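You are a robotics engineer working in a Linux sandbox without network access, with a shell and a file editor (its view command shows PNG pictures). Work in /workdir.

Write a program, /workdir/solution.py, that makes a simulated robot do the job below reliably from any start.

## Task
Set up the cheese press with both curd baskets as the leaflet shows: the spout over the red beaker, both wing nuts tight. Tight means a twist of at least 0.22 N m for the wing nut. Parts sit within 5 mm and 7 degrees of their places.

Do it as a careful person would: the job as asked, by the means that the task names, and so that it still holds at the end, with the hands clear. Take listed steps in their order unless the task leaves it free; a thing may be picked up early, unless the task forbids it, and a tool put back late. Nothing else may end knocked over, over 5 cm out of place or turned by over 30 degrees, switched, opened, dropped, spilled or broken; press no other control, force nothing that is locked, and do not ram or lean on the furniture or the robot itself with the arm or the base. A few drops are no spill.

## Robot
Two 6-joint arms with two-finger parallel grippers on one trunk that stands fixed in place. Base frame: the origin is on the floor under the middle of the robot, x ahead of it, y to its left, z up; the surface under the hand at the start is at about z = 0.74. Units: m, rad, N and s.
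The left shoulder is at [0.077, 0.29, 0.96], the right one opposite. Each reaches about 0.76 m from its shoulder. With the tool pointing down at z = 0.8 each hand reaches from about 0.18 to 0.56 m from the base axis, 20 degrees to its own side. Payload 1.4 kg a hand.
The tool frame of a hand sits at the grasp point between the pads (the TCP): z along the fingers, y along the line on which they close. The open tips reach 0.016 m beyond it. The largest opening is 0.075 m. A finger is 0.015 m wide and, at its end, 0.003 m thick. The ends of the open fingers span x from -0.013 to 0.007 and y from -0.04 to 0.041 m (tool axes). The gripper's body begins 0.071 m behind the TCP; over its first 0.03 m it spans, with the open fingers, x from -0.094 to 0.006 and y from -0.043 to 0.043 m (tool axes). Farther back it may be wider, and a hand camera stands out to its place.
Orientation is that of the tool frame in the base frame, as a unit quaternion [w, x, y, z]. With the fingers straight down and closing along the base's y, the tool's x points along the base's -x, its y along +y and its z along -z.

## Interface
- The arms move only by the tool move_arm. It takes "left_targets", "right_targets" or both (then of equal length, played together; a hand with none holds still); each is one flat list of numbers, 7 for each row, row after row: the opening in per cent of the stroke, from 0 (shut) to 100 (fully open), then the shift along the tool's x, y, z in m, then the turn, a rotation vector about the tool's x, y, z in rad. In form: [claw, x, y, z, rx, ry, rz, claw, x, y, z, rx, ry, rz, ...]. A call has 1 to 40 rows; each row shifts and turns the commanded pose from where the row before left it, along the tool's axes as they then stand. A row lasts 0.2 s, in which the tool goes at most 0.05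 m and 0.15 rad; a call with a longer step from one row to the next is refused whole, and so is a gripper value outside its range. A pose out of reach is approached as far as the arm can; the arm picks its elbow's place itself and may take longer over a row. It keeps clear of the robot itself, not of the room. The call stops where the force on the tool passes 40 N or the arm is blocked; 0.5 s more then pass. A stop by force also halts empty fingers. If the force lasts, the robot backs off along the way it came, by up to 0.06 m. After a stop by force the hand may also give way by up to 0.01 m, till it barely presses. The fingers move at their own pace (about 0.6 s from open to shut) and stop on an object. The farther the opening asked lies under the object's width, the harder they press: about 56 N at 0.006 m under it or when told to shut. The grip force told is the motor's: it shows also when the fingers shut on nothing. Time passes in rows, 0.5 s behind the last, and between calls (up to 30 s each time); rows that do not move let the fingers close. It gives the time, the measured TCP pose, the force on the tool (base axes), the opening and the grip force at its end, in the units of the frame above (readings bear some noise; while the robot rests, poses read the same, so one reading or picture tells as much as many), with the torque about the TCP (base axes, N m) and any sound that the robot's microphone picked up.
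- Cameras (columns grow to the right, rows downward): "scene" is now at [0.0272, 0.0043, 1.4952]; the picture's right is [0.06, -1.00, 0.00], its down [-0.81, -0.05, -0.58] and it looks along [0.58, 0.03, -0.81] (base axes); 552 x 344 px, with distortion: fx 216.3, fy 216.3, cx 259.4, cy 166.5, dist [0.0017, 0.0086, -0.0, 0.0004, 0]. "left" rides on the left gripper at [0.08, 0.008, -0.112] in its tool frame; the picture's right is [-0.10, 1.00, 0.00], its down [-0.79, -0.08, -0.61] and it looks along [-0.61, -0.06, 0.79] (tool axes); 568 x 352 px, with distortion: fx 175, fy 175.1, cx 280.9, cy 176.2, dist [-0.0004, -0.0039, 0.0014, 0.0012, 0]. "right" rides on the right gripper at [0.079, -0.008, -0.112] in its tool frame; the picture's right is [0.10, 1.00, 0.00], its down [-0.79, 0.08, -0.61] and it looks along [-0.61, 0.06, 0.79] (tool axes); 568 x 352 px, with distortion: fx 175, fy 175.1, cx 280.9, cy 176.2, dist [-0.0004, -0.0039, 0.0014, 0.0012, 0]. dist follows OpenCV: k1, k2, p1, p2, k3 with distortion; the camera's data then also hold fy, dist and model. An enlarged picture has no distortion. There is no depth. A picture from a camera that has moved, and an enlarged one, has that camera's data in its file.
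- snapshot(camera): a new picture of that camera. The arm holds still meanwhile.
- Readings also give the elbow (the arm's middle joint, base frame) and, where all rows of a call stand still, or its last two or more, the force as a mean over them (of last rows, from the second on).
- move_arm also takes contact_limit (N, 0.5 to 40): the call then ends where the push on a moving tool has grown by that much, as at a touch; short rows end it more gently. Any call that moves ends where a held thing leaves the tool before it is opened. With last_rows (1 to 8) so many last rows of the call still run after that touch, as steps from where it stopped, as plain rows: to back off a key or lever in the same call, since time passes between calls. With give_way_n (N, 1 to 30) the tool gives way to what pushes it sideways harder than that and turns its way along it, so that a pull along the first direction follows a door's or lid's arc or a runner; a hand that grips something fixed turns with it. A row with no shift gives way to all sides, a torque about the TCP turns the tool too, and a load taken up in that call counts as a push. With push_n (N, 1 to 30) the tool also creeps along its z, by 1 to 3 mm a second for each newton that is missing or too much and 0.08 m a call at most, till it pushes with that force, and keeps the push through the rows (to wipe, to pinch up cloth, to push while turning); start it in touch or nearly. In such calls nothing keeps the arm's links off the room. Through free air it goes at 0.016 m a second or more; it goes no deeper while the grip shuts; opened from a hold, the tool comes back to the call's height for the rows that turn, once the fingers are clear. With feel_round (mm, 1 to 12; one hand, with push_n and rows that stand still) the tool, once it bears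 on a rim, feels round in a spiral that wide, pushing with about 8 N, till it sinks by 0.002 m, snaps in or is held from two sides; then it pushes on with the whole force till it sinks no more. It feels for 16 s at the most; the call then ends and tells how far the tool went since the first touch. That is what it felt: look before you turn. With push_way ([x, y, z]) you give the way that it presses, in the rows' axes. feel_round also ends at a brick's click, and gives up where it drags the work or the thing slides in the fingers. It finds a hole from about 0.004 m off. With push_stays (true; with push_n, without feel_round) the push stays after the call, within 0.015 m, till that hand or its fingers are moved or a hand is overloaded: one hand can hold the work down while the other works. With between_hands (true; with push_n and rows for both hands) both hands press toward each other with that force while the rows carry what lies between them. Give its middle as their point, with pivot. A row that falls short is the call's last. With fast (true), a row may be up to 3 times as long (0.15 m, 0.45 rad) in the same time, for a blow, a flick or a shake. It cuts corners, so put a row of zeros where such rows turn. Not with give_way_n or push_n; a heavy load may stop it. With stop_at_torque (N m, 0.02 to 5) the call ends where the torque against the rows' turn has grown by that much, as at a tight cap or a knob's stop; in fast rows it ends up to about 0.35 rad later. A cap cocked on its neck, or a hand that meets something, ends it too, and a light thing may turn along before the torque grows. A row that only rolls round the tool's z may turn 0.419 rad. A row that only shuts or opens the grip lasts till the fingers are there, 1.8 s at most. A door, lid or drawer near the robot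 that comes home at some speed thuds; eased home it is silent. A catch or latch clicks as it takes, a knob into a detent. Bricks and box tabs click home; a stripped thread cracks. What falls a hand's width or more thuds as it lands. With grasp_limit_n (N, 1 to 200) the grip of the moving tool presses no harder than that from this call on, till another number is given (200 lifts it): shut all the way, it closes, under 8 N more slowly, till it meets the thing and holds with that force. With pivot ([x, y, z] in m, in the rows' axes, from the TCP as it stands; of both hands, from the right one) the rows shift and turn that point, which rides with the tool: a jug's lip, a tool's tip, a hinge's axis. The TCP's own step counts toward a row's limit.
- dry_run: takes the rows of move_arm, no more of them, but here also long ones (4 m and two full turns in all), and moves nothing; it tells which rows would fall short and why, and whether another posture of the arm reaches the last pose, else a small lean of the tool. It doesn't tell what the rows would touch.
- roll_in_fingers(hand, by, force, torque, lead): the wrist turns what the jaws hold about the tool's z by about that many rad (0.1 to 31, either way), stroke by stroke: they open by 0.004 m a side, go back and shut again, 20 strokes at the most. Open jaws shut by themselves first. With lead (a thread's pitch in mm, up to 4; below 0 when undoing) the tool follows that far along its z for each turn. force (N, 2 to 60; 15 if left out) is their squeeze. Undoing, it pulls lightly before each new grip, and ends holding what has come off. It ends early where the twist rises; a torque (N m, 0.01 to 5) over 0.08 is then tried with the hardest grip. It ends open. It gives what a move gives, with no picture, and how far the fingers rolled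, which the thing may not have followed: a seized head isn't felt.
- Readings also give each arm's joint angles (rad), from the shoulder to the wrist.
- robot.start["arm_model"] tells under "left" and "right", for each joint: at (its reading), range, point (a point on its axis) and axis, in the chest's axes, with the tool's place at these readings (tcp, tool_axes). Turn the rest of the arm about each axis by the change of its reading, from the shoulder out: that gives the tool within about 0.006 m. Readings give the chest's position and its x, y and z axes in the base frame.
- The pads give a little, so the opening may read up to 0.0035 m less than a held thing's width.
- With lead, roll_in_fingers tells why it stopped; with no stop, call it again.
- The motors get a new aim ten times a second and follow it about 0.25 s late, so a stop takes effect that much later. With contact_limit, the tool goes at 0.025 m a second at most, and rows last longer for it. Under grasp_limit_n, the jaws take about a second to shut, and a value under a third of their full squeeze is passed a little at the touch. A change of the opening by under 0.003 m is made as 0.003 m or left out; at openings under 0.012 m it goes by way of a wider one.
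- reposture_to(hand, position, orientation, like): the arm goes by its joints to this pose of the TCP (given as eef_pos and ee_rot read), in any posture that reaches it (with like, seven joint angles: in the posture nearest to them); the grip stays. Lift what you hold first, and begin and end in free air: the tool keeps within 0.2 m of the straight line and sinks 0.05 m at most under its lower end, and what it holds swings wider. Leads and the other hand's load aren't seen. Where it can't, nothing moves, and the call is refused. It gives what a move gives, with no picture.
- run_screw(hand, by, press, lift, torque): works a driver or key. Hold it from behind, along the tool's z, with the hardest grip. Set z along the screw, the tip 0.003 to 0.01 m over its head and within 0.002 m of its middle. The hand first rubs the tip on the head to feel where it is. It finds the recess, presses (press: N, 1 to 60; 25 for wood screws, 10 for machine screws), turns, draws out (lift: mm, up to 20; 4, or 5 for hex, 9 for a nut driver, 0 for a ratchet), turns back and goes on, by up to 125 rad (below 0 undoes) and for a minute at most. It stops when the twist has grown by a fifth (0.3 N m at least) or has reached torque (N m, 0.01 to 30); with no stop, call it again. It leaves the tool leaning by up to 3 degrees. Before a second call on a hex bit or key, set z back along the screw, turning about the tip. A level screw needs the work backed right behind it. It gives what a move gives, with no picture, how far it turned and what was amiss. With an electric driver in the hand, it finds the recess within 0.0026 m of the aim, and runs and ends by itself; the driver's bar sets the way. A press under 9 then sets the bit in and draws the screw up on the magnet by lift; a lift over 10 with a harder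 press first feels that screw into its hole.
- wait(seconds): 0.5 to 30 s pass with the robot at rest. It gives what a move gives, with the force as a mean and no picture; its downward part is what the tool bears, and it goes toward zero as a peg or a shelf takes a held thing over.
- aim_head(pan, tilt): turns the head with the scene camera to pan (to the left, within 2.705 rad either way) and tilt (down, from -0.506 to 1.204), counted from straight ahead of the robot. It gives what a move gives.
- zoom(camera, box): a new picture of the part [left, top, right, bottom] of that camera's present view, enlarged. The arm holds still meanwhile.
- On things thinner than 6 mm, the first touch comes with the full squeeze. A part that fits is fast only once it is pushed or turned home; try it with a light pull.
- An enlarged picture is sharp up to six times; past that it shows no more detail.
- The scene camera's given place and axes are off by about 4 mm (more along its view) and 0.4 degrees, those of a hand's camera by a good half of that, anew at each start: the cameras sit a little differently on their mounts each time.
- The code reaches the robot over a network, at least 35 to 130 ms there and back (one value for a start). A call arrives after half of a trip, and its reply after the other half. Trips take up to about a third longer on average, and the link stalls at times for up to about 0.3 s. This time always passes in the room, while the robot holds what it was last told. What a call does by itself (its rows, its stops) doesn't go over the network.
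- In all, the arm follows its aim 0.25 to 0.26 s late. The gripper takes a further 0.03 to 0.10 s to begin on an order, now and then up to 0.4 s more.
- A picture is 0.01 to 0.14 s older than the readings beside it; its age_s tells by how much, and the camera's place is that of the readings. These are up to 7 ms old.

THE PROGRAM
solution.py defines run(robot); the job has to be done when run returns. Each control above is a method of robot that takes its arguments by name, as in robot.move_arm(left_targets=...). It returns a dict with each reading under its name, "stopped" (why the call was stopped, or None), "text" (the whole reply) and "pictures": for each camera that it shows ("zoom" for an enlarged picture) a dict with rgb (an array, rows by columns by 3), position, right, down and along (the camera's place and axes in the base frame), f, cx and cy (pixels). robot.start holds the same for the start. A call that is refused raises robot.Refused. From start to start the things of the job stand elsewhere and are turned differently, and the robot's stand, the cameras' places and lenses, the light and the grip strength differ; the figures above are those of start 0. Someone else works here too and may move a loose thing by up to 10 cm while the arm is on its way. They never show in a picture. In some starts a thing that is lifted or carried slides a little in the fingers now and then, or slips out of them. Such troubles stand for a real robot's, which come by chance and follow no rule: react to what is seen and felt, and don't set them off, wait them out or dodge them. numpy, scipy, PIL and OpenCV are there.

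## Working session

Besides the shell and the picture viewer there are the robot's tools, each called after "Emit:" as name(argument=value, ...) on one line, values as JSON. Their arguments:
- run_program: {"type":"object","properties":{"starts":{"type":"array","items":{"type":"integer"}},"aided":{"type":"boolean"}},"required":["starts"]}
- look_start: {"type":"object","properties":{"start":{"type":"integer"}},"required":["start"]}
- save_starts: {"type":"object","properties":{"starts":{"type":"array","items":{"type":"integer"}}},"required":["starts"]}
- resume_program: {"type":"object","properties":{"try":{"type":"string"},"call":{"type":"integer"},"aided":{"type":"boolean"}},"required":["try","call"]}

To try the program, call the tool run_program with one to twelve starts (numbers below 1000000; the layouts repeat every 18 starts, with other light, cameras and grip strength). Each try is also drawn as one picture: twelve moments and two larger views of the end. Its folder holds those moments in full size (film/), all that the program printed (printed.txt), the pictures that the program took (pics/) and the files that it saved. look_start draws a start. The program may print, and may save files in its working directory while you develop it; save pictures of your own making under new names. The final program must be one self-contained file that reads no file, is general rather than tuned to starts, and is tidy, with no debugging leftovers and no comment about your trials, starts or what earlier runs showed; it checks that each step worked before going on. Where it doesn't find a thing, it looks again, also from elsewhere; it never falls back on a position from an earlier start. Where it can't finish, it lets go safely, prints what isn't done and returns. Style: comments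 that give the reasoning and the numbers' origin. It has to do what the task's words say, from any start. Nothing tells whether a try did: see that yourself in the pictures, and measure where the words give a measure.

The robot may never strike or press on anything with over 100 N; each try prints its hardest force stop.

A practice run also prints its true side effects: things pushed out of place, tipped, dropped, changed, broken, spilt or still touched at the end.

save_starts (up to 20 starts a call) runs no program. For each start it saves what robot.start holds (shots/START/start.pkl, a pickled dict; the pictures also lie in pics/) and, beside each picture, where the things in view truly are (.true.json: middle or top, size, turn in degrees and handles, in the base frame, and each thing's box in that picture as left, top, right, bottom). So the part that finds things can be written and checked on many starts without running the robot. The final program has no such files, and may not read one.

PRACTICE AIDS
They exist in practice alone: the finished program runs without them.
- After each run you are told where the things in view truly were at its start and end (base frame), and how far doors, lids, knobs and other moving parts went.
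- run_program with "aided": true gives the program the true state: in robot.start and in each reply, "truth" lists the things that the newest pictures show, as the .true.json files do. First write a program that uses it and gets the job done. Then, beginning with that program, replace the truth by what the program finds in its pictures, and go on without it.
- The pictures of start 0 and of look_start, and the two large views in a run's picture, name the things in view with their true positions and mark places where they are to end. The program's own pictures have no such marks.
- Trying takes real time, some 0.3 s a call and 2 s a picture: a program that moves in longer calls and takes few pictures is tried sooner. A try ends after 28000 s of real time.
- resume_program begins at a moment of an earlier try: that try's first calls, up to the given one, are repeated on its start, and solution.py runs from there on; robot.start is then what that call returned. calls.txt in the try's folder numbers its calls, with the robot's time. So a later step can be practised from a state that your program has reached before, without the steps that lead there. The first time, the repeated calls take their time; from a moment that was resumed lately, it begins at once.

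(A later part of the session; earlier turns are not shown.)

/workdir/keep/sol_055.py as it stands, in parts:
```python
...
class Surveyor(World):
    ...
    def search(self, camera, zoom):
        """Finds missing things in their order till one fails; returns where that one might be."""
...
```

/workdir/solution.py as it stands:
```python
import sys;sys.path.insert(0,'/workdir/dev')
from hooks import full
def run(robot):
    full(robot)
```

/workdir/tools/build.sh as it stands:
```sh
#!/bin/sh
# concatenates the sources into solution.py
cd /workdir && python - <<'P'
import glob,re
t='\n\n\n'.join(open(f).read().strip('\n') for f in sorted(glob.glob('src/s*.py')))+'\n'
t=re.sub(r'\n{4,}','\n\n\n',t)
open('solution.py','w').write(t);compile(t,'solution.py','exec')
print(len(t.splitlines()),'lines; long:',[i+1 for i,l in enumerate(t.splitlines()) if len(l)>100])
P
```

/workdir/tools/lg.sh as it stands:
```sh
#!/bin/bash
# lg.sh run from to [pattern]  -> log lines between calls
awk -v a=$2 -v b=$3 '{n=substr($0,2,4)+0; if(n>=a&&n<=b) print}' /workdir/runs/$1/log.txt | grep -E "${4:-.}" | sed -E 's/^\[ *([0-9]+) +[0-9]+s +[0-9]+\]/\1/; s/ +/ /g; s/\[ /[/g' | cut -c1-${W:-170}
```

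Emit:
run_program(starts=[140,142,139,131,144,145,146,147,148,150,151,154], aided=true)

```text
start 140: the program ran to its end; ended at 1798 s after 1558 calls; force stops 0; side effects: none; picture: runs/058_start140/film.png
truly, at the start (base frame, m): press base middle [0.379, 0.195, 0.851], turned -90.0 degrees; whey beaker middle [0.233, 0.275, 0.756], turned -50.0 degrees; spouted tray middle [0.263, -0.004, 0.749], turned -92.0 degrees; drip plate middle [0.502, -0.013, 0.752], turned -98.0 degrees; curd basket middle [0.251, 0.436, 0.766], turned 164.0 degrees; wooden follower middle [0.257, 0.568, 0.756], turned -156.0 degrees; curd basket middle [0.482, 0.416, 0.766], turned 30.0 degrees; wooden follower middle [0.391, 0.59, 0.756], turned 10.0 degrees; press bar middle [0.477, -0.271, 0.749], turned 121.0 degrees; steel washer middle [0.309, -0.118, 0.757], turned -94.0 degrees; steel washer middle [0.356, -0.121, 0.757], turned -94.0 degrees; wing nut middle [0.201, -0.188, 0.748], turned -79.0 degrees; wing nut middle [0.231, 0.131, 0.748], turned -7.0 degrees; parts board middle [0.284, -0.116, 0.748], turned -94.0 degrees
truly, at the end (base frame, m): press base middle [0.379, 0.196, 0.851], turned -90.0 degrees; whey beaker middle [0.321, 0.196, 0.779], turned -11.0 degrees; spouted tray middle [0.393, 0.197, 0.807], turned -90.0 degrees; drip plate middle [0.406, 0.195, 0.866], turned -82.0 degrees; curd basket middle [0.405, 0.196, 0.827], turned 179.0 degrees; wooden follower middle [0.405, 0.196, 0.845], turned 163.0 degrees; curd basket middle [0.405, 0.195, 0.891], turned -47.0 degrees; wooden follower middle [0.406, 0.195, 0.909], turned -51.0 degrees; press bar middle [0.404, 0.196, 0.934], turned 90.0 degrees; steel washer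 middle [0.404, 0.284, 0.944], turned -53.0 degrees; steel washer middle [0.404, 0.108, 0.943], turned -75.0 degrees; wing nut middle [0.403, 0.108, 0.956], turned -123.0 degrees; wing nut middle [0.404, 0.284, 0.956], turned 30.0 degrees
The press is set up.

start 142: the program ran to its end; ended at 1966 s after 1813 calls; force stops 0; side effects: none; picture: runs/058_start142/film.png
truly, at the start (base frame, m): press base middle [0.495, 0.032, 0.851], turned 4.0 degrees; whey beaker middle [0.286, 0.049, 0.756], turned -23.0 degrees; spouted tray middle [0.303, -0.157, 0.749], turned -84.0 degrees; drip plate middle [0.459, -0.155, 0.752], turned -177.0 degrees; curd basket middle [0.304, 0.227, 0.766], turned -7.0 degrees; wooden follower middle [0.359, 0.384, 0.756], turned -135.0 degrees; curd basket middle [0.426, 0.245, 0.766], turned -92.0 degrees; wooden follower middle [0.565, 0.255, 0.756], turned 6.0 degrees; press bar middle [0.382, -0.427, 0.749], turned 23.0 degrees; steel washer middle [0.425, -0.289, 0.757], turned -71.0 degrees; steel washer middle [0.469, -0.273, 0.757], turned -71.0 degrees; wing nut middle [0.609, -0.236, 0.748], turned 96.0 degrees; wing nut middle [0.259, -0.319, 0.748], turned 27.0 degrees; parts board middle [0.401, -0.297, 0.748], turned -71.0 degrees
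truly, at the end (base frame, m): press base middle [0.461, 0.039, 0.851], turned -4.0 degrees; whey beaker middle [0.458, -0.02, 0.779], turned -16.0 degrees; spouted tray middle [0.462, 0.053, 0.806], turned -4.0 degrees; drip plate middle [0.462, 0.06, 0.867], turned -136.0 degrees; curd basket middle [0.462, 0.061, 0.891], turned 80.0 degrees; wooden follower middle [0.462, 0.06, 0.845], turned -109.0 degrees; curd basket middle [0.462, 0.061, 0.827], turned -73.0 degrees; wooden follower middle [0.463, 0.06, 0.909], turned -30.0 degrees; press bar middle [0.462, 0.062, 0.934], turned -4.0 degrees; steel washer middle [0.55, 0.057, 0.944], turned 14.0 degrees; steel washer middle [0.374, 0.069, 0.944], turned 23.0 degrees; wing nut middle [0.374, 0.068, 0.956], turned 69.0 degrees; wing nut middle [0.55, 0.058, 0.957], turned 60.0 degrees
The press is set up.

start 139: the program ran to its end; ended at 2170 s after 1916 calls; force stops 0; side effects: none; picture: runs/058_start139/film.png
truly, at the start (base frame, m): press base middle [0.535, 0.074, 0.851], turned 0.0 degrees; whey beaker middle [0.336, -0.101, 0.756], turned 20.0 degrees; spouted tray middle [0.455, -0.156, 0.749], turned 102.0 degrees; drip plate middle [0.682, -0.137, 0.752], turned 129.0 degrees; curd basket middle [0.412, 0.261, 0.766], turned 156.0 degrees; wooden follower middle [0.42, 0.398, 0.756], turned 160.0 degrees; curd basket middle [0.683, 0.291, 0.766], turned -97.0 degrees; wooden follower middle [0.664, 0.454, 0.756], turned 7.0 degrees; press bar middle [0.447, -0.475, 0.749], turned 176.0 degrees; steel washer middle [0.502, -0.269, 0.757], turned -91.0 degrees; steel washer middle [0.549, -0.27, 0.757], turned -91.0 degrees; wing nut middle [0.68, -0.313, 0.748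], turned 103.0 degrees; wing nut middle [0.333, -0.276, 0.748], turned -112.0 degrees; parts board middle [0.477, -0.269, 0.748], turned -91.0 degrees
truly, at the end (base frame, m): press base middle [0.504, 0.076, 0.851], turned -6.0 degrees; whey beaker middle [0.497, 0.018, 0.779], turned -15.0 degrees; spouted tray middle [0.506, 0.088, 0.807], turned -6.0 degrees; drip plate middle [0.507, 0.097, 0.866], turned 155.0 degrees; curd basket middle [0.507, 0.098, 0.827], turned 144.0 degrees; wooden follower middle [0.506, 0.097, 0.845], turned 163.0 degrees; curd basket middle [0.508, 0.098, 0.891], turned -127.0 degrees; wooden follower middle [0.509, 0.097, 0.909], turned -31.0 degrees; press bar middle [0.507, 0.099, 0.934], turned 174.0 degrees; steel washer middle [0.593, 0.09, 0.944], turned -110.0 degrees; steel washer middle [0.418, 0.109, 0.943], turned -107.0 degrees; wing nut middle [0.419, 0.108, 0.956], turned -122.0 degrees; wing nut middle [0.594, 0.091, 0.956], turned 69.0 degrees
Trouble: the right arm cannot reach that far.
The press is set up.

start 131: the program ran to its end; ended at 2127 s after 2051 calls; force stops 0; side effects: none; picture: runs/058_start131/film.png
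truly, at the start (base frame, m): press base middle [0.444, 0.059, 0.851], turned 89.0 degrees; whey beaker middle [0.593, 0.113, 0.756], turned -152.0 degrees; spouted tray middle [0.404, -0.16, 0.749], turned -87.0 degrees; drip plate middle [0.638, -0.062, 0.752], turned -112.0 degrees; curd basket middle [0.41, 0.289, 0.766], turned -93.0 degrees; wooden follower middle [0.431, 0.435, 0.756], turned 109.0 degrees; curd basket middle [0.566, 0.293, 0.766], turned -111.0 degrees; wooden follower middle [0.673, 0.436, 0.756], turned 65.0 degrees; press bar middle [0.485, -0.335, 0.749], turned 3.0 degrees; steel washer middle [0.484, -0.269, 0.757], turned -90.0 degrees; steel washer middle [0.531, -0.269, 0.757], turned -90.0 degrees; wing nut middle [0.574, -0.205, 0.748], turned -151.0 degrees; wing nut middle [0.624, -0.271, 0.748], turned -153.0 degrees; parts board middle [0.459, -0.269, 0.748], turned -90.0 degrees
truly, at the end (base frame, m): press base middle [0.444, 0.059, 0.851], turned 89.0 degrees; spouted tray middle [0.432, 0.059, 0.807], turned 89.0 degrees; drip plate middle [0.421, 0.062, 0.866], turned -152.0 degrees; curd basket middle [0.421, 0.06, 0.827], turned -140.0 degrees; wooden follower middle [0.421, 0.06, 0.845], turned 68.0 degrees; curd basket middle [0.42, 0.06, 0.891], turned -167.0 degrees; wooden follower middle [0.42, 0.059, 0.909], turned 34.0 degrees; press bar middle [0.421, 0.06, 0.934], turned 89.0 degrees; steel washer middle [0.421, 0.147, 0.944], turned -109.0 degrees; steel washer middle [0.419, -0.029, 0.943], turned -122.0 degrees; wing nut middle [0.422, 0.147, 0.956], turned 119.0 degrees; wing nut middle [0.418, -0.029, 0.956], turned -67.0 degrees
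Trouble: the drip plate is not where it was.
The press is set up.

start 144: the program ran to its end; ended at 1767 s after 1677 calls; force stops 0; side effects: none; picture: runs/058_start144/film.png
truly, at the start (base frame, m): press base middle [0.414, 0.154, 0.851], turned 92.0 degrees; whey beaker middle [0.192, 0.127, 0.756], turned -53.0 degrees; spouted tray middle [0.246, -0.07, 0.749], turned -87.0 degrees; drip plate middle [0.447, -0.055, 0.752], turned -87.0 degrees; curd basket middle [0.268, 0.376, 0.766], turned 147.0 degrees; wooden follower middle [0.269, 0.523, 0.756], turned 83.0 degrees; curd basket middle [0.433, 0.396, 0.766], turned 158.0 degrees; wooden follower middle [0.464, 0.53, 0.756], turned 156.0 degrees; press bar middle [0.336, -0.304, 0.749], turned 12.0 degrees; steel washer middle [0.341, -0.194, 0.757], turned -102.0 degrees; steel washer middle [0.387, -0.204, 0.757], turned -102.0 degrees; wing nut middle [0.536, -0.1, 0.748], turned 101.0 degrees; wing nut middle [0.232, -0.171, 0.756], turned 33.0 degrees; parts board middle [0.317, -0.189, 0.748], turned -102.0 degrees
truly, at the end (base frame, m): press base middle [0.414, 0.154, 0.851], turned 92.0 degrees; whey beaker middle [0.473, 0.156, 0.779], turned -94.0 degrees; spouted tray middle [0.4, 0.154, 0.806], turned 92.0 degrees; drip plate middle [0.389, 0.153, 0.867], turned -79.0 degrees; curd basket middle [0.39, 0.153, 0.891], turned -57.0 degrees; wooden follower middle [0.39, 0.153, 0.845], turned 136.0 degrees; curd basket middle [0.39, 0.154, 0.827], turned 65.0 degrees; wooden follower middle [0.391, 0.154, 0.909], turned 129.0 degrees; press bar middle [0.39, 0.154, 0.934], turned 92.0 degrees; steel washer middle [0.386, 0.241, 0.944], turned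 -50.0 degrees; steel washer middle [0.392, 0.065, 0.944], turned -141.0 degrees; wing nut middle [0.386, 0.241, 0.957], turned 106.0 degrees; wing nut middle [0.393, 0.066, 0.956], turned -12.0 degrees
Trouble: the follower is not where it was.
Trouble: the right arm was stopped in row 1 (right hand): the held thing left the tool; the commanded pose is now the measured one.
The press is set up.

start 145: the program ran to its end; ended at 1852 s after 1701 calls; force stops 0; side effects: none; picture: runs/058_start145/film.png
truly, at the start (base frame, m): press base middle [0.451, 0.06, 0.851], turned -175.0 degrees; whey beaker middle [0.286, 0.012, 0.756], turned -163.0 degrees; spouted tray middle [0.298, -0.145, 0.749], turned -156.0 degrees; drip plate middle [0.519, -0.15, 0.752], turned -104.0 degrees; curd basket middle [0.287, 0.241, 0.766], turned 110.0 degrees; wooden follower middle [0.28, 0.418, 0.756], turned -92.0 degrees; curd basket middle [0.487, 0.249, 0.766], turned 9.0 degrees; wooden follower middle [0.559, 0.427, 0.756], turned -32.0 degrees; press bar middle [0.548, -0.377, 0.749], turned -176.0 degrees; steel washer middle [0.36, -0.291, 0.757], turned -93.0 degrees; steel washer middle [0.407, -0.293, 0.757], turned -93.0 degrees; wing nut middle [0.492, -0.257, 0.748], turned -90.0 degrees; wing nut middle [0.312, -0.288, 0.759], turned -93.0 degrees; parts board middle [0.335, -0.289, 0.748], turned -93.0 degrees
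truly, at the end (base frame, m): press base middle [0.45, 0.061, 0.851], turned -175.0 degrees; whey beaker middle [0.445, 0.119, 0.779], turned 23.0 degrees; spouted tray middle [0.451, 0.047, 0.807], turned -175.0 degrees; drip plate middle [0.452, 0.038, 0.866], turned -140.0 degrees; curd basket middle [0.453, 0.036, 0.827], turned -128.0 degrees; wooden follower middle [0.453, 0.037, 0.845], turned 102.0 degrees; curd basket middle [0.453, 0.036, 0.891], turned 9.0 degrees; wooden follower middle [0.453, 0.035, 0.909], turned -78.0 degrees; press bar middle [0.453, 0.036, 0.934], turned -175.0 degrees; steel washer middle [0.365, 0.029, 0.943], turned -118.0 degrees; steel washer middle [0.54, 0.043, 0.944], turned 2.0 degrees; wing nut middle [0.365, 0.03, 0.956], turned -121.0 degrees; wing nut middle [0.54, 0.044, 0.956], turned 65.0 degrees
The press is set up.

start 146: the program ran to its end; ended at 1651 s after 1544 calls; force stops 0; side effects: none; picture: runs/058_start146/film.png
truly, at the start (base frame, m): press base middle [0.368, 0.137, 0.851], turned 178.0 degrees; whey beaker middle [0.335, 0.47, 0.756], turned 92.0 degrees; spouted tray middle [0.24, -0.052, 0.749], turned -98.0 degrees; drip plate middle [0.421, -0.04, 0.752], turned -86.0 degrees; curd basket middle [0.361, 0.315, 0.766], turned 88.0 degrees; wooden follower middle [0.247, 0.615, 0.756], turned -179.0 degrees; curd basket middle [0.463, 0.475, 0.766], turned -121.0 degrees; wooden follower middle [0.514, 0.318, 0.756], turned -112.0 degrees; press bar middle [0.425, -0.355, 0.749], turned 6.0 degrees; steel washer middle [0.373, -0.194, 0.757], turned -92.0 degrees; steel washer middle [0.42, -0.195, 0.757], turned -92.0 degrees; wing nut middle [0.187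, 0.05, 0.748], turned 147.0 degrees; wing nut middle [0.591, -0.121, 0.748], turned -75.0 degrees; parts board middle [0.348, -0.193, 0.748], turned -92.0 degrees; leaflet middle [0.706, 0.182, 0.873], turned -93.0 degrees
truly, at the end (base frame, m): press base middle [0.367, 0.14, 0.851], turned 178.0 degrees; whey beaker middle [0.37, 0.198, 0.779], turned 50.0 degrees; spouted tray middle [0.366, 0.126, 0.807], turned 178.0 degrees; drip plate middle [0.367, 0.114, 0.866], turned -102.0 degrees; curd basket middle [0.366, 0.115, 0.827], turned 72.0 degrees; wooden follower middle [0.366, 0.115, 0.845], turned 59.0 degrees; curd basket middle [0.367, 0.115, 0.891], turned 180.0 degrees; wooden follower middle [0.367, 0.115, 0.909], turned 155.0 degrees; press bar middle [0.366, 0.115, 0.934], turned -3.0 degrees; steel washer middle [0.454, 0.111, 0.944], turned -45.0 degrees; steel washer middle [0.278, 0.12, 0.943], turned -100.0 degrees; wing nut middle [0.454, 0.112, 0.956], turned -107.0 degrees; wing nut middle [0.278, 0.119, 0.956], turned -71.0 degrees
The press is set up.

start 147: the program ran to its end; ended at 2164 s after 2140 calls; force stops 0; side effects: none; picture: runs/058_start147/film.png
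truly, at the start (base frame, m): press base middle [0.505, 0.175, 0.851], turned 90.0 degrees; whey beaker middle [0.309, 0.169, 0.756], turned -13.0 degrees; spouted tray middle [0.344, -0.066, 0.749], turned -85.0 degrees; drip plate middle [0.575, -0.041, 0.752], turned -128.0 degrees; curd basket middle [0.325, 0.278, 0.766], turned 147.0 degrees; wooden follower middle [0.311, 0.425, 0.756], turned 173.0 degrees; curd basket middle [0.46, 0.368, 0.766], turned -91.0 degrees; wooden follower middle [0.51, 0.545, 0.756], turned -16.0 degrees; press bar middle [0.433, -0.304, 0.749], turned -157.0 degrees; steel washer middle [0.456, -0.187, 0.757], turned -99.0 degrees; steel washer middle [0.502, -0.194, 0.757], turned -99.0 degrees; wing nut middle [0.298, -0.193, 0.748], turned -86.0 degrees; wing nut middle [0.607, -0.166, 0.748], turned -25.0 degrees; parts board middle [0.431, -0.183, 0.748], turned -99.0 degrees
truly, at the end (base frame, m): press base middle [0.505, 0.176, 0.851], turned 90.0 degrees; whey beaker middle [0.565, 0.175, 0.779], turned 76.0 degrees; spouted tray middle [0.492, 0.176, 0.806], turned 90.0 degrees; drip plate middle [0.482, 0.176, 0.867], turned -118.0 degrees; curd basket middle [0.482, 0.176, 0.891], turned 85.0 degrees; wooden follower middle [0.481, 0.175, 0.845], turned 86.0 degrees; curd basket middle [0.482, 0.174, 0.827], turned -158.0 degrees; wooden follower middle [0.482, 0.177, 0.909], turned -35.0 degrees; press bar middle [0.482, 0.175, 0.934], turned 89.0 degrees; steel washer middle [0.482, 0.264, 0.944], turned -35.0 degrees; steel washer middle [0.481, 0.088, 0.944], turned -120.0 degrees; wing nut middle [0.481, 0.088, 0.956], turned 175.0 degrees; wing nut middle [0.482, 0.264, 0.957], turned -56.0 degrees
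Trouble: the left arm was stopped in row 6 (left hand): the held thing left the tool; the commanded pose is now the measured one.
Trouble: the left arm was stopped in row 6 (left hand): the held thing left the tool; the commanded pose is now the measured one.
Trouble: the follower is not where it was.
The press is set up.

start 148: the program ran to its end; ended at 1787 s after 1587 calls; force stops 0; side effects: none; picture: runs/058_start148/film.png
truly, at the start (base frame, m): press base middle [0.481, 0.145, 0.851], turned -85.0 degrees; whey beaker middle [0.255, 0.089, 0.756], turned 176.0 degrees; spouted tray middle [0.319, -0.055, 0.749], turned -90.0 degrees; drip plate middle [0.559, -0.06, 0.752], turned 14.0 degrees; curd basket middle [0.267, 0.265, 0.766], turned -120.0 degrees; wooden follower middle [0.314, 0.55, 0.756], turned 14.0 degrees; curd basket middle [0.569, 0.356, 0.766], turned 31.0 degrees; wooden follower middle [0.433, 0.453, 0.756], turned 78.0 degrees; press bar middle [0.311, -0.31, 0.749], turned 54.0 degrees; steel washer middle [0.42, -0.168, 0.757], turned -90.0 degrees; steel washer middle [0.467, -0.168, 0.757], turned -90.0 degrees; wing nut middle [0.213, -0.029, 0.748], turned 90.0 degrees; wing nut middle [0.258, -0.152, 0.748], turned -60.0 degrees; parts board middle [0.395, -0.168, 0.748], turned -90.0 degrees
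truly, at the end (base frame, m): press base middle [0.481, 0.145, 0.851], turned -85.0 degrees; whey beaker middle [0.423, 0.14, 0.779], turned -89.0 degrees; spouted tray middle [0.494, 0.147, 0.807], turned -85.0 degrees; drip plate middle [0.505, 0.148, 0.866], turned 40.0 degrees; curd basket middle [0.505, 0.146, 0.827], turned 94.0 degrees; wooden follower middle [0.506, 0.147, 0.845], turned -11.0 degrees; curd basket middle [0.506, 0.148, 0.891], turned 27.0 degrees; wooden follower middle [0.506, 0.148, 0.909], turned 63.0 degrees; press bar middle [0.505, 0.148, 0.934], turned -85.0 degrees; steel washer middle [0.497, 0.235, 0.943], turned -42.0 degrees; steel washer middle [0.512, 0.06, 0.944], turned -55.0 degrees; wing nut middle [0.513, 0.06, 0.956], turned 52.0 degrees; wing nut middle [0.497, 0.235, 0.956], turned 163.0 degrees
The press is set up.

start 150: the program ran to its end; ended at 1875 s after 1638 calls; force stops 0; side effects: none; picture: runs/058_start150/film.png
truly, at the start (base frame, m): press base middle [0.502, 0.063, 0.851], turned -96.0 degrees; whey beaker middle [0.349, 0.096, 0.756], turned -36.0 degrees; spouted tray middle [0.362, -0.14, 0.749], turned -96.0 degrees; drip plate middle [0.56, -0.153, 0.752], turned -62.0 degrees; curd basket middle [0.34, 0.27, 0.766], turned -73.0 degrees; wooden follower middle [0.429, 0.508, 0.756], turned -114.0 degrees; curd basket middle [0.5, 0.255, 0.766], turned -90.0 degrees; wooden follower middle [0.579, 0.402, 0.756], turned 132.0 degrees; press bar middle [0.394, -0.347, 0.749], turned 8.0 degrees; steel washer middle [0.47, -0.268, 0.757], turned -90.0 degrees; steel washer middle [0.517, -0.268, 0.757], turned -90.0 degrees; wing nut middle [0.553, -0.328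, 0.748], turned 17.0 degrees; wing nut middle [0.273, 0.056, 0.748], turned -99.0 degrees; parts board middle [0.445, -0.268, 0.748], turned -90.0 degrees
truly, at the end (base frame, m): press base middle [0.501, 0.062, 0.851], turned -97.0 degrees; whey beaker middle [0.443, 0.07, 0.779], turned -33.0 degrees; spouted tray middle [0.516, 0.06, 0.806], turned -97.0 degrees; drip plate middle [0.526, 0.059, 0.867], turned -59.0 degrees; curd basket middle [0.526, 0.06, 0.891], turned 160.0 degrees; wooden follower middle [0.526, 0.058, 0.845], turned -171.0 degrees; curd basket middle [0.526, 0.059, 0.827], turned -89.0 degrees; wooden follower middle [0.527, 0.059, 0.909], turned 96.0 degrees; press bar middle [0.526, 0.059, 0.934], turned 83.0 degrees; steel washer middle [0.516, -0.029, 0.944], turned -133.0 degrees; steel washer middle [0.536, 0.146, 0.944], turned 22.0 degrees; wing nut middle [0.535, 0.146, 0.957], turned 125.0 degrees; wing nut middle [0.515, -0.029, 0.956], turned 26.0 degrees
Trouble: the basket is not where it was.
The press is set up.

start 151: the program ran to its end; ended at 1980 s after 1698 calls; force stops 0; side effects: none; picture: runs/058_start151/film.png
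truly, at the start (base frame, m): press base middle [0.526, 0.05, 0.851], turned -90.0 degrees; whey beaker middle [0.341, 0.142, 0.756], turned 155.0 degrees; spouted tray middle [0.42, -0.151, 0.749], turned -86.0 degrees; drip plate middle [0.647, -0.155, 0.752], turned 84.0 degrees; curd basket middle [0.385, 0.316, 0.766], turned 2.0 degrees; wooden follower middle [0.382, 0.474, 0.756], turned -30.0 degrees; curd basket middle [0.596, 0.243, 0.766], turned -159.0 degrees; wooden follower middle [0.623, 0.407, 0.756], turned 83.0 degrees; press bar middle [0.493, -0.438, 0.749], turned -62.0 degrees; steel washer middle [0.468, -0.254, 0.757], turned -89.0 degrees; steel washer middle [0.515, -0.253, 0.757], turned -89.0 degrees; wing nut middle [0.545, -0.126, 0.748], turned 120.0 degrees; wing nut middle [0.352, -0.35, 0.748], turned 38.0 degrees; parts board middle [0.443, -0.255, 0.748], turned -89.0 degrees
truly, at the end (base frame, m): press base middle [0.511, 0.037, 0.851], turned -99.0 degrees; whey beaker middle [0.452, 0.047, 0.779], turned -125.0 degrees; spouted tray middle [0.525, 0.035, 0.807], turned -99.0 degrees; drip plate middle [0.536, 0.031, 0.866], turned 107.0 degrees; curd basket middle [0.535, 0.034, 0.827], turned -117.0 degrees; wooden follower middle [0.536, 0.033, 0.845], turned -149.0 degrees; curd basket middle [0.534, 0.032, 0.891], turned -147.0 degrees; wooden follower middle [0.534, 0.031, 0.909], turned 40.0 degrees; press bar middle [0.534, 0.034, 0.934], turned 81.0 degrees; steel washer middle [0.521, -0.053, 0.944], turned -127.0 degrees; steel washer middle [0.547, 0.12, 0.943], turned 1.0 degrees; wing nut middle [0.548, 0.121, 0.956], turned -162.0 degrees; wing nut middle [0.521, -0.053, 0.956], turned 97.0 degrees
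Trouble: the left arm was stopped in row 8 (left hand): the held thing left the tool; the commanded pose is now the measured one.
The press is set up.

start 154: the program ran to its end; ended at 1892 s after 1711 calls; force stops 0; side effects: none; picture: runs/058_start154/film.png
truly, at the start (base frame, m): press base middle [0.331, 0.072, 0.851], turned -88.0 degrees; whey beaker middle [0.506, 0.132, 0.756], turned -121.0 degrees; spouted tray middle [0.229, -0.134, 0.749], turned -105.0 degrees; drip plate middle [0.536, -0.047, 0.752], turned -83.0 degrees; curd basket middle [0.253, 0.281, 0.766], turned 4.0 degrees; wooden follower middle [0.288, 0.457, 0.756], turned -136.0 degrees; curd basket middle [0.471, 0.31, 0.766], turned 65.0 degrees; wooden follower middle [0.526, 0.464, 0.756], turned 173.0 degrees; press bar middle [0.404, -0.439, 0.749], turned 138.0 degrees; steel washer middle [0.452, -0.165, 0.757], turned -84.0 degrees; steel washer middle [0.498, -0.16, 0.757], turned -84.0 degrees; wing nut middle [0.18, 0.112, 0.748], turned 65.0 degrees; wing nut middle [0.431, -0.292, 0.748], turned 162.0 degrees; parts board middle [0.427, -0.168, 0.748], turned -84.0 degrees; leaflet middle [0.725, 0.17, 0.873], turned -86.0 degrees
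truly, at the end (base frame, m): press base middle [0.33, 0.071, 0.851], turned -89.0 degrees; whey beaker middle [0.27, 0.07, 0.779], turned -177.0 degrees; spouted tray middle [0.343, 0.071, 0.806], turned -90.0 degrees; drip plate middle [0.353, 0.071, 0.867], turned -48.0 degrees; curd basket middle [0.354, 0.071, 0.891], turned 150.0 degrees; wooden follower middle [0.353, 0.07, 0.845], turned 114.0 degrees; curd basket middle [0.353, 0.071, 0.827], turned 159.0 degrees; wooden follower middle [0.354, 0.07, 0.909], turned 113.0 degrees; press bar middle [0.353, 0.071, 0.934], turned -90.0 degrees; steel washer middle [0.353, -0.017, 0.944], turned -105.0 degrees; steel washer middle [0.353, 0.159, 0.944], turned -98.0 degrees; wing nut middle [0.354, -0.017, 0.957], turned -142.0 degrees; wing nut middle [0.353, 0.159, 0.956], turned 150.0 degrees
Trouble: the left arm was stopped in row 6 (left hand): the held thing left the tool; the commanded pose is now the measured one.
Trouble: the left arm was stopped in row 11 (left hand): the held thing left the tool; the commanded pose is now the measured one.
The press is set up.
```

```bash
cd /workdir; tools/build.sh; cp solution.py keep/sol_058.py; cp keep/sol_055.py solution.py; python - <<'E'
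import re,glob,numpy as np
for f in sorted(glob.glob('/workdir/runs/058_start*/log.txt')):
    R=[];L=[];ref=0
    for l in open(f):
        m=re.search(r'restate (\w+) moved \[(.*?)\] \[(.*?)\]',l)
        if m: R.append([int(l[1:5]),np.linalg.norm(np.array(m[2].split(),float)),np.linalg.norm(np.array(m[3].split(),float))]);ref+='REFUSED' in l
        m=re.search(r'settle \w+ miss \[(.*?)\] \S+ lead \[(.*?)\] \[(.*?)\]',l)
        if m: L.append([int(l[1:5]),*(np.linalg.norm(np.array(m[k].split(),float)) for k in(1,2,3))])
    R=np.array(R);L=np.array(L)
    k=R[:,1].argsort()[::-1][:3];j=L[:,2].argsort()[::-1][:3]
    print(f.split('/')[3],len(R),'ref',ref,'med',np.median(R[:,1]).round(1),'top',R[k].round(1).tolist(),'| lead med',np.median(L[:,2]).round(1),L[j].round(1).tolist())
E
grep -h "TROUBLE" runs/058_start*/log.txt | cut -c1-230
```

```text
2574 lines; long: []
058_start131 76 ref 0 med 0.5 top [[297.0, 2.2, 0.2], [1331.0, 2.1, 0.4], [261.0, 2.1, 0.3]] | lead med 1.4 [[1478.0, 1.3, 5.9, 0.8], [1473.0, 1.9, 5.9, 1.0], [992.0, 2.3, 5.5, 1.1]]
058_start139 68 ref 0 med 0.8 top [[193.0, 6.2, 0.3], [518.0, 4.5, 0.5], [560.0, 2.9, 0.3]] | lead med 2.0 [[736.0, 2.0, 6.1, 0.3], [1330.0, 1.2, 6.0, 1.0], [859.0, 1.7, 5.7, 1.0]]
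058_start140 62 ref 0 med 0.4 top [[656.0, 2.5, 0.3], [985.0, 2.3, 0.3], [85.0, 2.1, 0.1]] | lead med 1.5 [[577.0, 1.2, 5.2, 0.5], [290.0, 2.1, 4.9, 0.5], [292.0, 0.9, 4.9, 0.5]]
058_start142 63 ref 0 med 0.6 top [[1755.0, 3.0, 1.0], [471.0, 2.4, 0.5], [1593.0, 2.3, 0.3]] | lead med 1.4 [[766.0, 1.3, 6.7, 0.4], [789.0, 1.7, 6.4, 1.2], [794.0, 0.6, 6.4, 1.1]]
058_start144 67 ref 0 med 0.7 top [[801.0, 6.0, 0.8], [634.0, 4.7, 0.5], [296.0, 2.5, 0.3]] | lead med 1.8 [[739.0, 1.1, 9.3, 0.8], [768.0, 0.6, 6.9, 0.9], [762.0, 1.4, 6.7, 1.0]]
058_start145 65 ref 0 med 0.7 top [[1162.0, 2.4, 0.2], [1190.0, 2.3, 0.3], [197.0, 2.3, 0.2]] | lead med 1.3 [[755.0, 2.0, 6.4, 0.8], [763.0, 0.3, 6.0, 0.9], [526.0, 1.4, 5.7, 0.6]]
058_start146 69 ref 0 med 0.3 top [[480.0, 3.3, 0.4], [267.0, 2.2, 0.1], [207.0, 2.0, 0.3]] | lead med 1.2 [[507.0, 0.6, 4.8, 0.9], [1022.0, 0.7, 4.1, 0.6], [1016.0, 2.3, 4.1, 0.6]]
058_start147 78 ref 0 med 0.6 top [[661.0, 4.7, 0.7], [1957.0, 3.4, 0.8], [551.0, 2.6, 0.2]] | lead med 1.6 [[1357.0, 1.2, 6.0, 0.9], [456.0, 0.7, 4.7, 0.2], [452.0, 0.6, 4.7, 0.2]]
058_start148 60 ref 0 med 0.3 top [[101.0, 3.4, 0.3], [771.0, 2.5, 0.2], [456.0, 2.1, 0.0]] | lead med 1.3 [[574.0, 1.2, 7.4, 0.4], [579.0, 0.9, 7.1, 0.5], [528.0, 0.9, 6.5, 0.3]]
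058_start150 61 ref 0 med 0.6 top [[786.0, 2.9, 0.2], [1549.0, 2.0, 0.5], [80.0, 2.0, 0.2]] | lead med 1.6 [[733.0, 1.0, 6.8, 0.9], [1115.0, 1.4, 6.2, 1.4], [710.0, 1.4, 6.1, 0.7]]
058_start151 65 ref 0 med 0.3 top [[444.0, 4.8, 0.7], [1043.0, 2.3, 0.1], [59.0, 1.8, 0.2]] | lead med 2.2 [[1106.0, 0.6, 5.0, 0.5], [1197.0, 0.7, 4.8, 0.8], [549.0, 0.8, 4.8, 0.7]]
058_start154 66 ref 0 med 0.6 top [[444.0, 5.7, 0.7], [167.0, 5.3, 0.4], [1235.0, 4.3, 0.1]] | lead med 1.6 [[1214.0, 0.5, 6.1, 0.8], [1210.0, 2.2, 6.1, 0.8], [598.0, 0.6, 3.9, 0.2]]
[ 553   566s 1005] !! TROUBLE the drip plate is not where it was @ pick_up:396 < move:373
[ 784   813s 1551] !! TROUBLE the right arm cannot reach that far @ reach:269 < sweep:274 < glide:281 < let_go:485 < let_go:172 < set_down:465 < move:375
[ 292   318s  660] !! TROUBLE the follower is not where it was @ pick_up:396 < move:373
[ 710   717s 1304] !! TROUBLE the right arm was stopped in row 1 (right hand): the held thing left the tool; the commanded pose is now the measured one @ send:233 < send:184 < steer:296 < lower:325 < set_down:439 < move:375
[ 102   127s  162] !! TROUBLE the left arm was stopped in row 6 (left hand): the held thing left the tool; the commanded pose is now the measured one @ send:233 < send:184 < follow:262 < sweep:274 < glide:281 < pick_up:407 < move:
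[ 355   377s  685] !! TROUBLE the left arm was stopped in row 6 (left hand): the held thing left the tool; the commanded pose is now the measured one @ send:233 < send:184 < follow:262 < sweep:274 < glide:281 < pick_up:407 < move:
[ 547   535s  974] !! TROUBLE the follower is not where it was @ pick_up:396 < move:373
[ 174   202s  301] !! TROUBLE the basket is not where it was @ pick_up:396 < move:373
[ 440   514s  966] !! TROUBLE the left arm was stopped in row 8 (left hand): the held thing left the tool; the commanded pose is now the measured one @ send:233 < send:184 < follow:262 < travel:278 < set_down:435 < move:375
[ 279   313s  592] !! TROUBLE the left arm was stopped in row 6 (left hand): the held thing left the tool; the commanded pose is now the measured one @ send:233 < send:184 < follow:262 < sweep:274 < glide:281 < pick_up:407 < move:
[ 748   777s 1439] !! TROUBLE the left arm was stopped in row 11 (left hand): the held thing left the tool; the commanded pose is now the measured one @ send:233 < send:184 < follow:262 < travel:278 < set_down:435 < move:375
```

```bash
cd /workdir; W=170 tools/lg.sh 058_start139 745 860 '>>|TROUBLE|==|ONROD|find|match|grip' | head -40; echo; W=170 tools/lg.sh 058_start144 690 800 '>>|TROUBLE|==|ONROD|find|match|grip' | head -40
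```

```text
782 ONROD washer along,across,z [-0.6 0.1 6. ] elev 8 tilt 7.9
784 grip right 36.0 -> 35.6 0.1N
784 !! TROUBLE the right arm cannot reach that far @ reach:269 < sweep:274 < glide:281 < let_go:485 < let_go:172 < set_down:465 < move:375
784 >> recover 
784 >> clear_hands 
785 grip right 36.0 -> 35.6 0.1N
792 >> survey 
792 >> fill washer
792 >> screw wing nut False
792 >> fill wing nut
792 >> move wing nut [0.342 -0.274 0.748] right pinch 1 cost 5.6 lean 30 tilt 90 roll 0 to chassis [0.402 -0.154 0.74 ] tilt 0
811 grip right 0.0 -> 42.9 34.6N
825 grip right 58.0 -> 58.0 0.1N
827 == moved wing nut off seat [-0.9 0.3 -0.1] [-0.1 -1.5 -3.6] | est-true [-1.4 5.5 0.4] true [0.402, -0.16, 0.751] tilt 0 yaw 33.0
828 >> move wing nut [0.401 -0.154 0.74 ] left pinch 0 cost 1.8 lean 45 tilt 2 roll 2 to press [0.594 0.096 0.952] tilt 0
845 grip left 0.0 -> 43.2 34.3N

698 grip right 0.0 -> 42.0 31.5N
710 !! TROUBLE the right arm was stopped in row 1 (right hand): the held thing left the tool; the commanded pose is now the measured one @ send:233 < send:184 < steer:296
710 >> recover 
710 >> clear_hands 
710 >> lose wing nut
711 grip right 16.0 -> 16.1 0.2N
717 >> survey 
727 find scene wing nut [0.29 -0.107 0.74 ] tilt 0 | est-true [-1.1 6.7 0.6] true [0.291, -0.114, 0.751] tilt 0 yaw -121.0
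727 >> screw wing nut False
727 >> fill wing nut
727 >> move wing nut [0.29 -0.107 0.74 ] left pinch 0 cost 2.6 lean -0 tilt 0 roll 0 to press [0.395 0.072 0.951] tilt 1
746 grip left 0.0 -> 43.1 32.4N
780 ONROD wing nut along,across,z [-0.6 0.1 1. ] elev 60 tilt 0.4
782 grip left 58.0 -> 58.1 0.1N
785 == moved wing nut off seat [0. 0.2 1.1] [0.2 -0.4 -104.6] | est-true [0.6 6.7 -0.4] true [0.394, 0.065, 0.964] tilt 0 yaw -12.0
796 grip left 0.0 -> 15.4 55.8N
799 grip left 58.0 -> 57.9 0.0N
```

```bash
cd /workdir; W=170 tools/lg.sh 058_start151 425 520 '>>|TROUBLE|==|ONROD|find|match|grip' | head -30; echo; W=170 tools/lg.sh 058_start154 730 850 '>>|TROUBLE|==|ONROD|find|match|grip' | head -30; grep -h SOUND runs/058*/log.txt | head; for s in 131 139 140 142 144 145 146 147 148 150 151 154; do grep STACK runs/058_start$s/log.txt | tail -1 | cut -c18-; done
```

```text
437 grip left 0.0 -> 42.6 52.7N
440 !! TROUBLE the left arm was stopped in row 8 (left hand): the held thing left the tool; the commanded pose is now the measured one @ send:233 < send:184 < follow:262 
440 >> recover 
440 >> clear_hands 
440 >> lose follower
441 grip left 16.0 -> 15.9 0.0N
451 >> survey 
461 find scene follower [0.623 0.309 0.74 ] tilt 0 | est-true [-0.5 1.2 0. ] true [0.624, 0.308, 0.756] tilt 0 yaw 79.0
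461 >> lose follower
465 match left follower 1 poses True tilt 0 | est-true [0.8 1.1 -0. ] true [0.624, 0.308, 0.756] tilt 0 yaw 79.0
465 >> fill follower
465 >> move follower [0.625 0.309 0.74 ] left pinch 0 cost 2.3 lean 35 tilt 0 roll -0 to press [0.55 0.051 0.894] tilt 0
479 grip left 0.0 -> 42.3 52.8N
512 grip left 58.0 -> 58.3 0.0N
517 == moved follower off seat [2.2 0. 0.7] [-0.1 0.1 59.7] | est-true [-1.1 0.9 0.9] true [0.551, 0.048, 0.91] tilt 0 yaw 49.0
518 >> draw_near [0.5492 0.0511 0.7402]

745 grip left 0.0 -> 42.2 31.3N
748 !! TROUBLE the left arm was stopped in row 11 (left hand): the held thing left the tool; the commanded pose is now the measured one @ send:233 < send:184 < follow:262
748 >> recover 
748 >> clear_hands 
749 >> put_away left
766 grip left 58.0 -> 57.0 0.0N
771 >> lose wing nut
771 >> survey 
781 find scene wing nut [0.363 0.464 0.74 ] tilt 0 | est-true [-1. 6.1 0.5] true [0.364, 0.458, 0.751] tilt 0 yaw -47.0
784 >> lose wing nut
784 >> survey 
794 find scene wing nut [0.363 0.464 0.74 ] tilt 0 | est-true [-1. 6. 0.5] true [0.364, 0.458, 0.751] tilt 0 yaw -47.0
794 >> screw wing nut False
794 >> fill wing nut
794 >> move wing nut [0.363 0.464 0.74 ] left pinch 0 cost 1.1 lean 15 tilt 0 roll 0 to press [0.357 -0.008 0.953] tilt 0
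807 grip left 0.0 -> 43.1 33.5N
844 ONROD wing nut along,across,z [-0.4 0.1 0.9] elev 43 tilt 0.7
846 grip left 58.0 -> 58.0 0.0N
849 == moved wing nut off seat [0.1 -0.1 0.9] [-0.4 -0.4 135.2] | est-true [0. 7.4 2. ] true [0.357, -0.016, 0.964] tilt 0 yaw -133.0
[ 440   514s  966] SOUND heard: thud
] STACK screw | bea -1.0,-0.3 tra -0.2,-1.6/0 bas 0.6,-1.0 fol 0.6,-1.0 pla 2.6,-1.0 bas 0.6,0.0 fol -0.4,-0.0
] STACK screw | bea -0.9,0.3 tra 0.7,-1.5/-0 bas 0.7,-1.8 fol -0.2,-2.9 pla 0.8,-2.8 bas 1.7,-1.7 fol 2.8,-2.6
] STACK screw | bea 0.0,0.7 tra -1.0,0.4/0 bas 0.0,2.0 fol 0.0,2.0 pla 1.0,3.0 bas 1.0,2.0 fol 1.0,3.0
] STACK screw | bea 1.1,-0.4 tra 0.0,0.4/-0 bas -0.5,-2.0 fol -0.5,-3.0 pla -0.5,-3.0 bas -0.5,-2.0 fol 0.5,-2.9
] STACK screw | bea -0.1,-0.3 tra 0.5,0.4/0 bas 0.8,-0.0 fol -0.2,0.0 pla -0.1,1.0 bas -0.2,0.0 fol 0.8,-1.0
] STACK screw | bea -0.1,0.5 tra 0.2,0.4/0 bas -0.8,1.2 fol -0.9,0.2 pla 0.0,-0.9 bas -0.8,1.2 fol -0.7,2.2
] STACK screw | bea -1.0,0.6 tra 0.5,0.4/0 bas 0.1,1.0 fol 0.1,1.0 pla -0.9,2.0 bas -0.9,1.0 fol -0.9,1.0
] STACK screw | bea -1.0,-1.3 tra 0.0,-0.6/0 bas -2.0,-1.0 fol -1.0,0.0 pla 0.0,-1.0 bas 0.0,-1.0 fol 1.0,-1.0
] STACK screw | bea -0.1,0.5 tra -0.9,-0.5/-0 bas 1.1,-0.0 fol 0.2,1.1 pla -0.9,0.2 bas -0.8,1.2 fol -0.8,1.2
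] STACK screw | bea -0.9,0.2 tra 0.2,1.5/-0 bas -0.1,1.2 fol 0.9,1.3 pla -0.1,1.2 bas -1.1,1.1 fol -0.2,2.2
] STACK screw | bea -0.6,-1.1 tra -0.2,0.5/-0 bas -0.8,0.2 fol 0.0,1.3 pla 2.0,1.6 bas 1.3,-0.5 fol 2.3,-0.3
] STACK screw | bea -0.0,-1.3 tra 0.4,-0.6/-1 bas 0.4,-1.0 fol 1.4,-1.0 pla 0.4,-1.0 bas 0.4,-0.0 fol 1.4,-0.0
```

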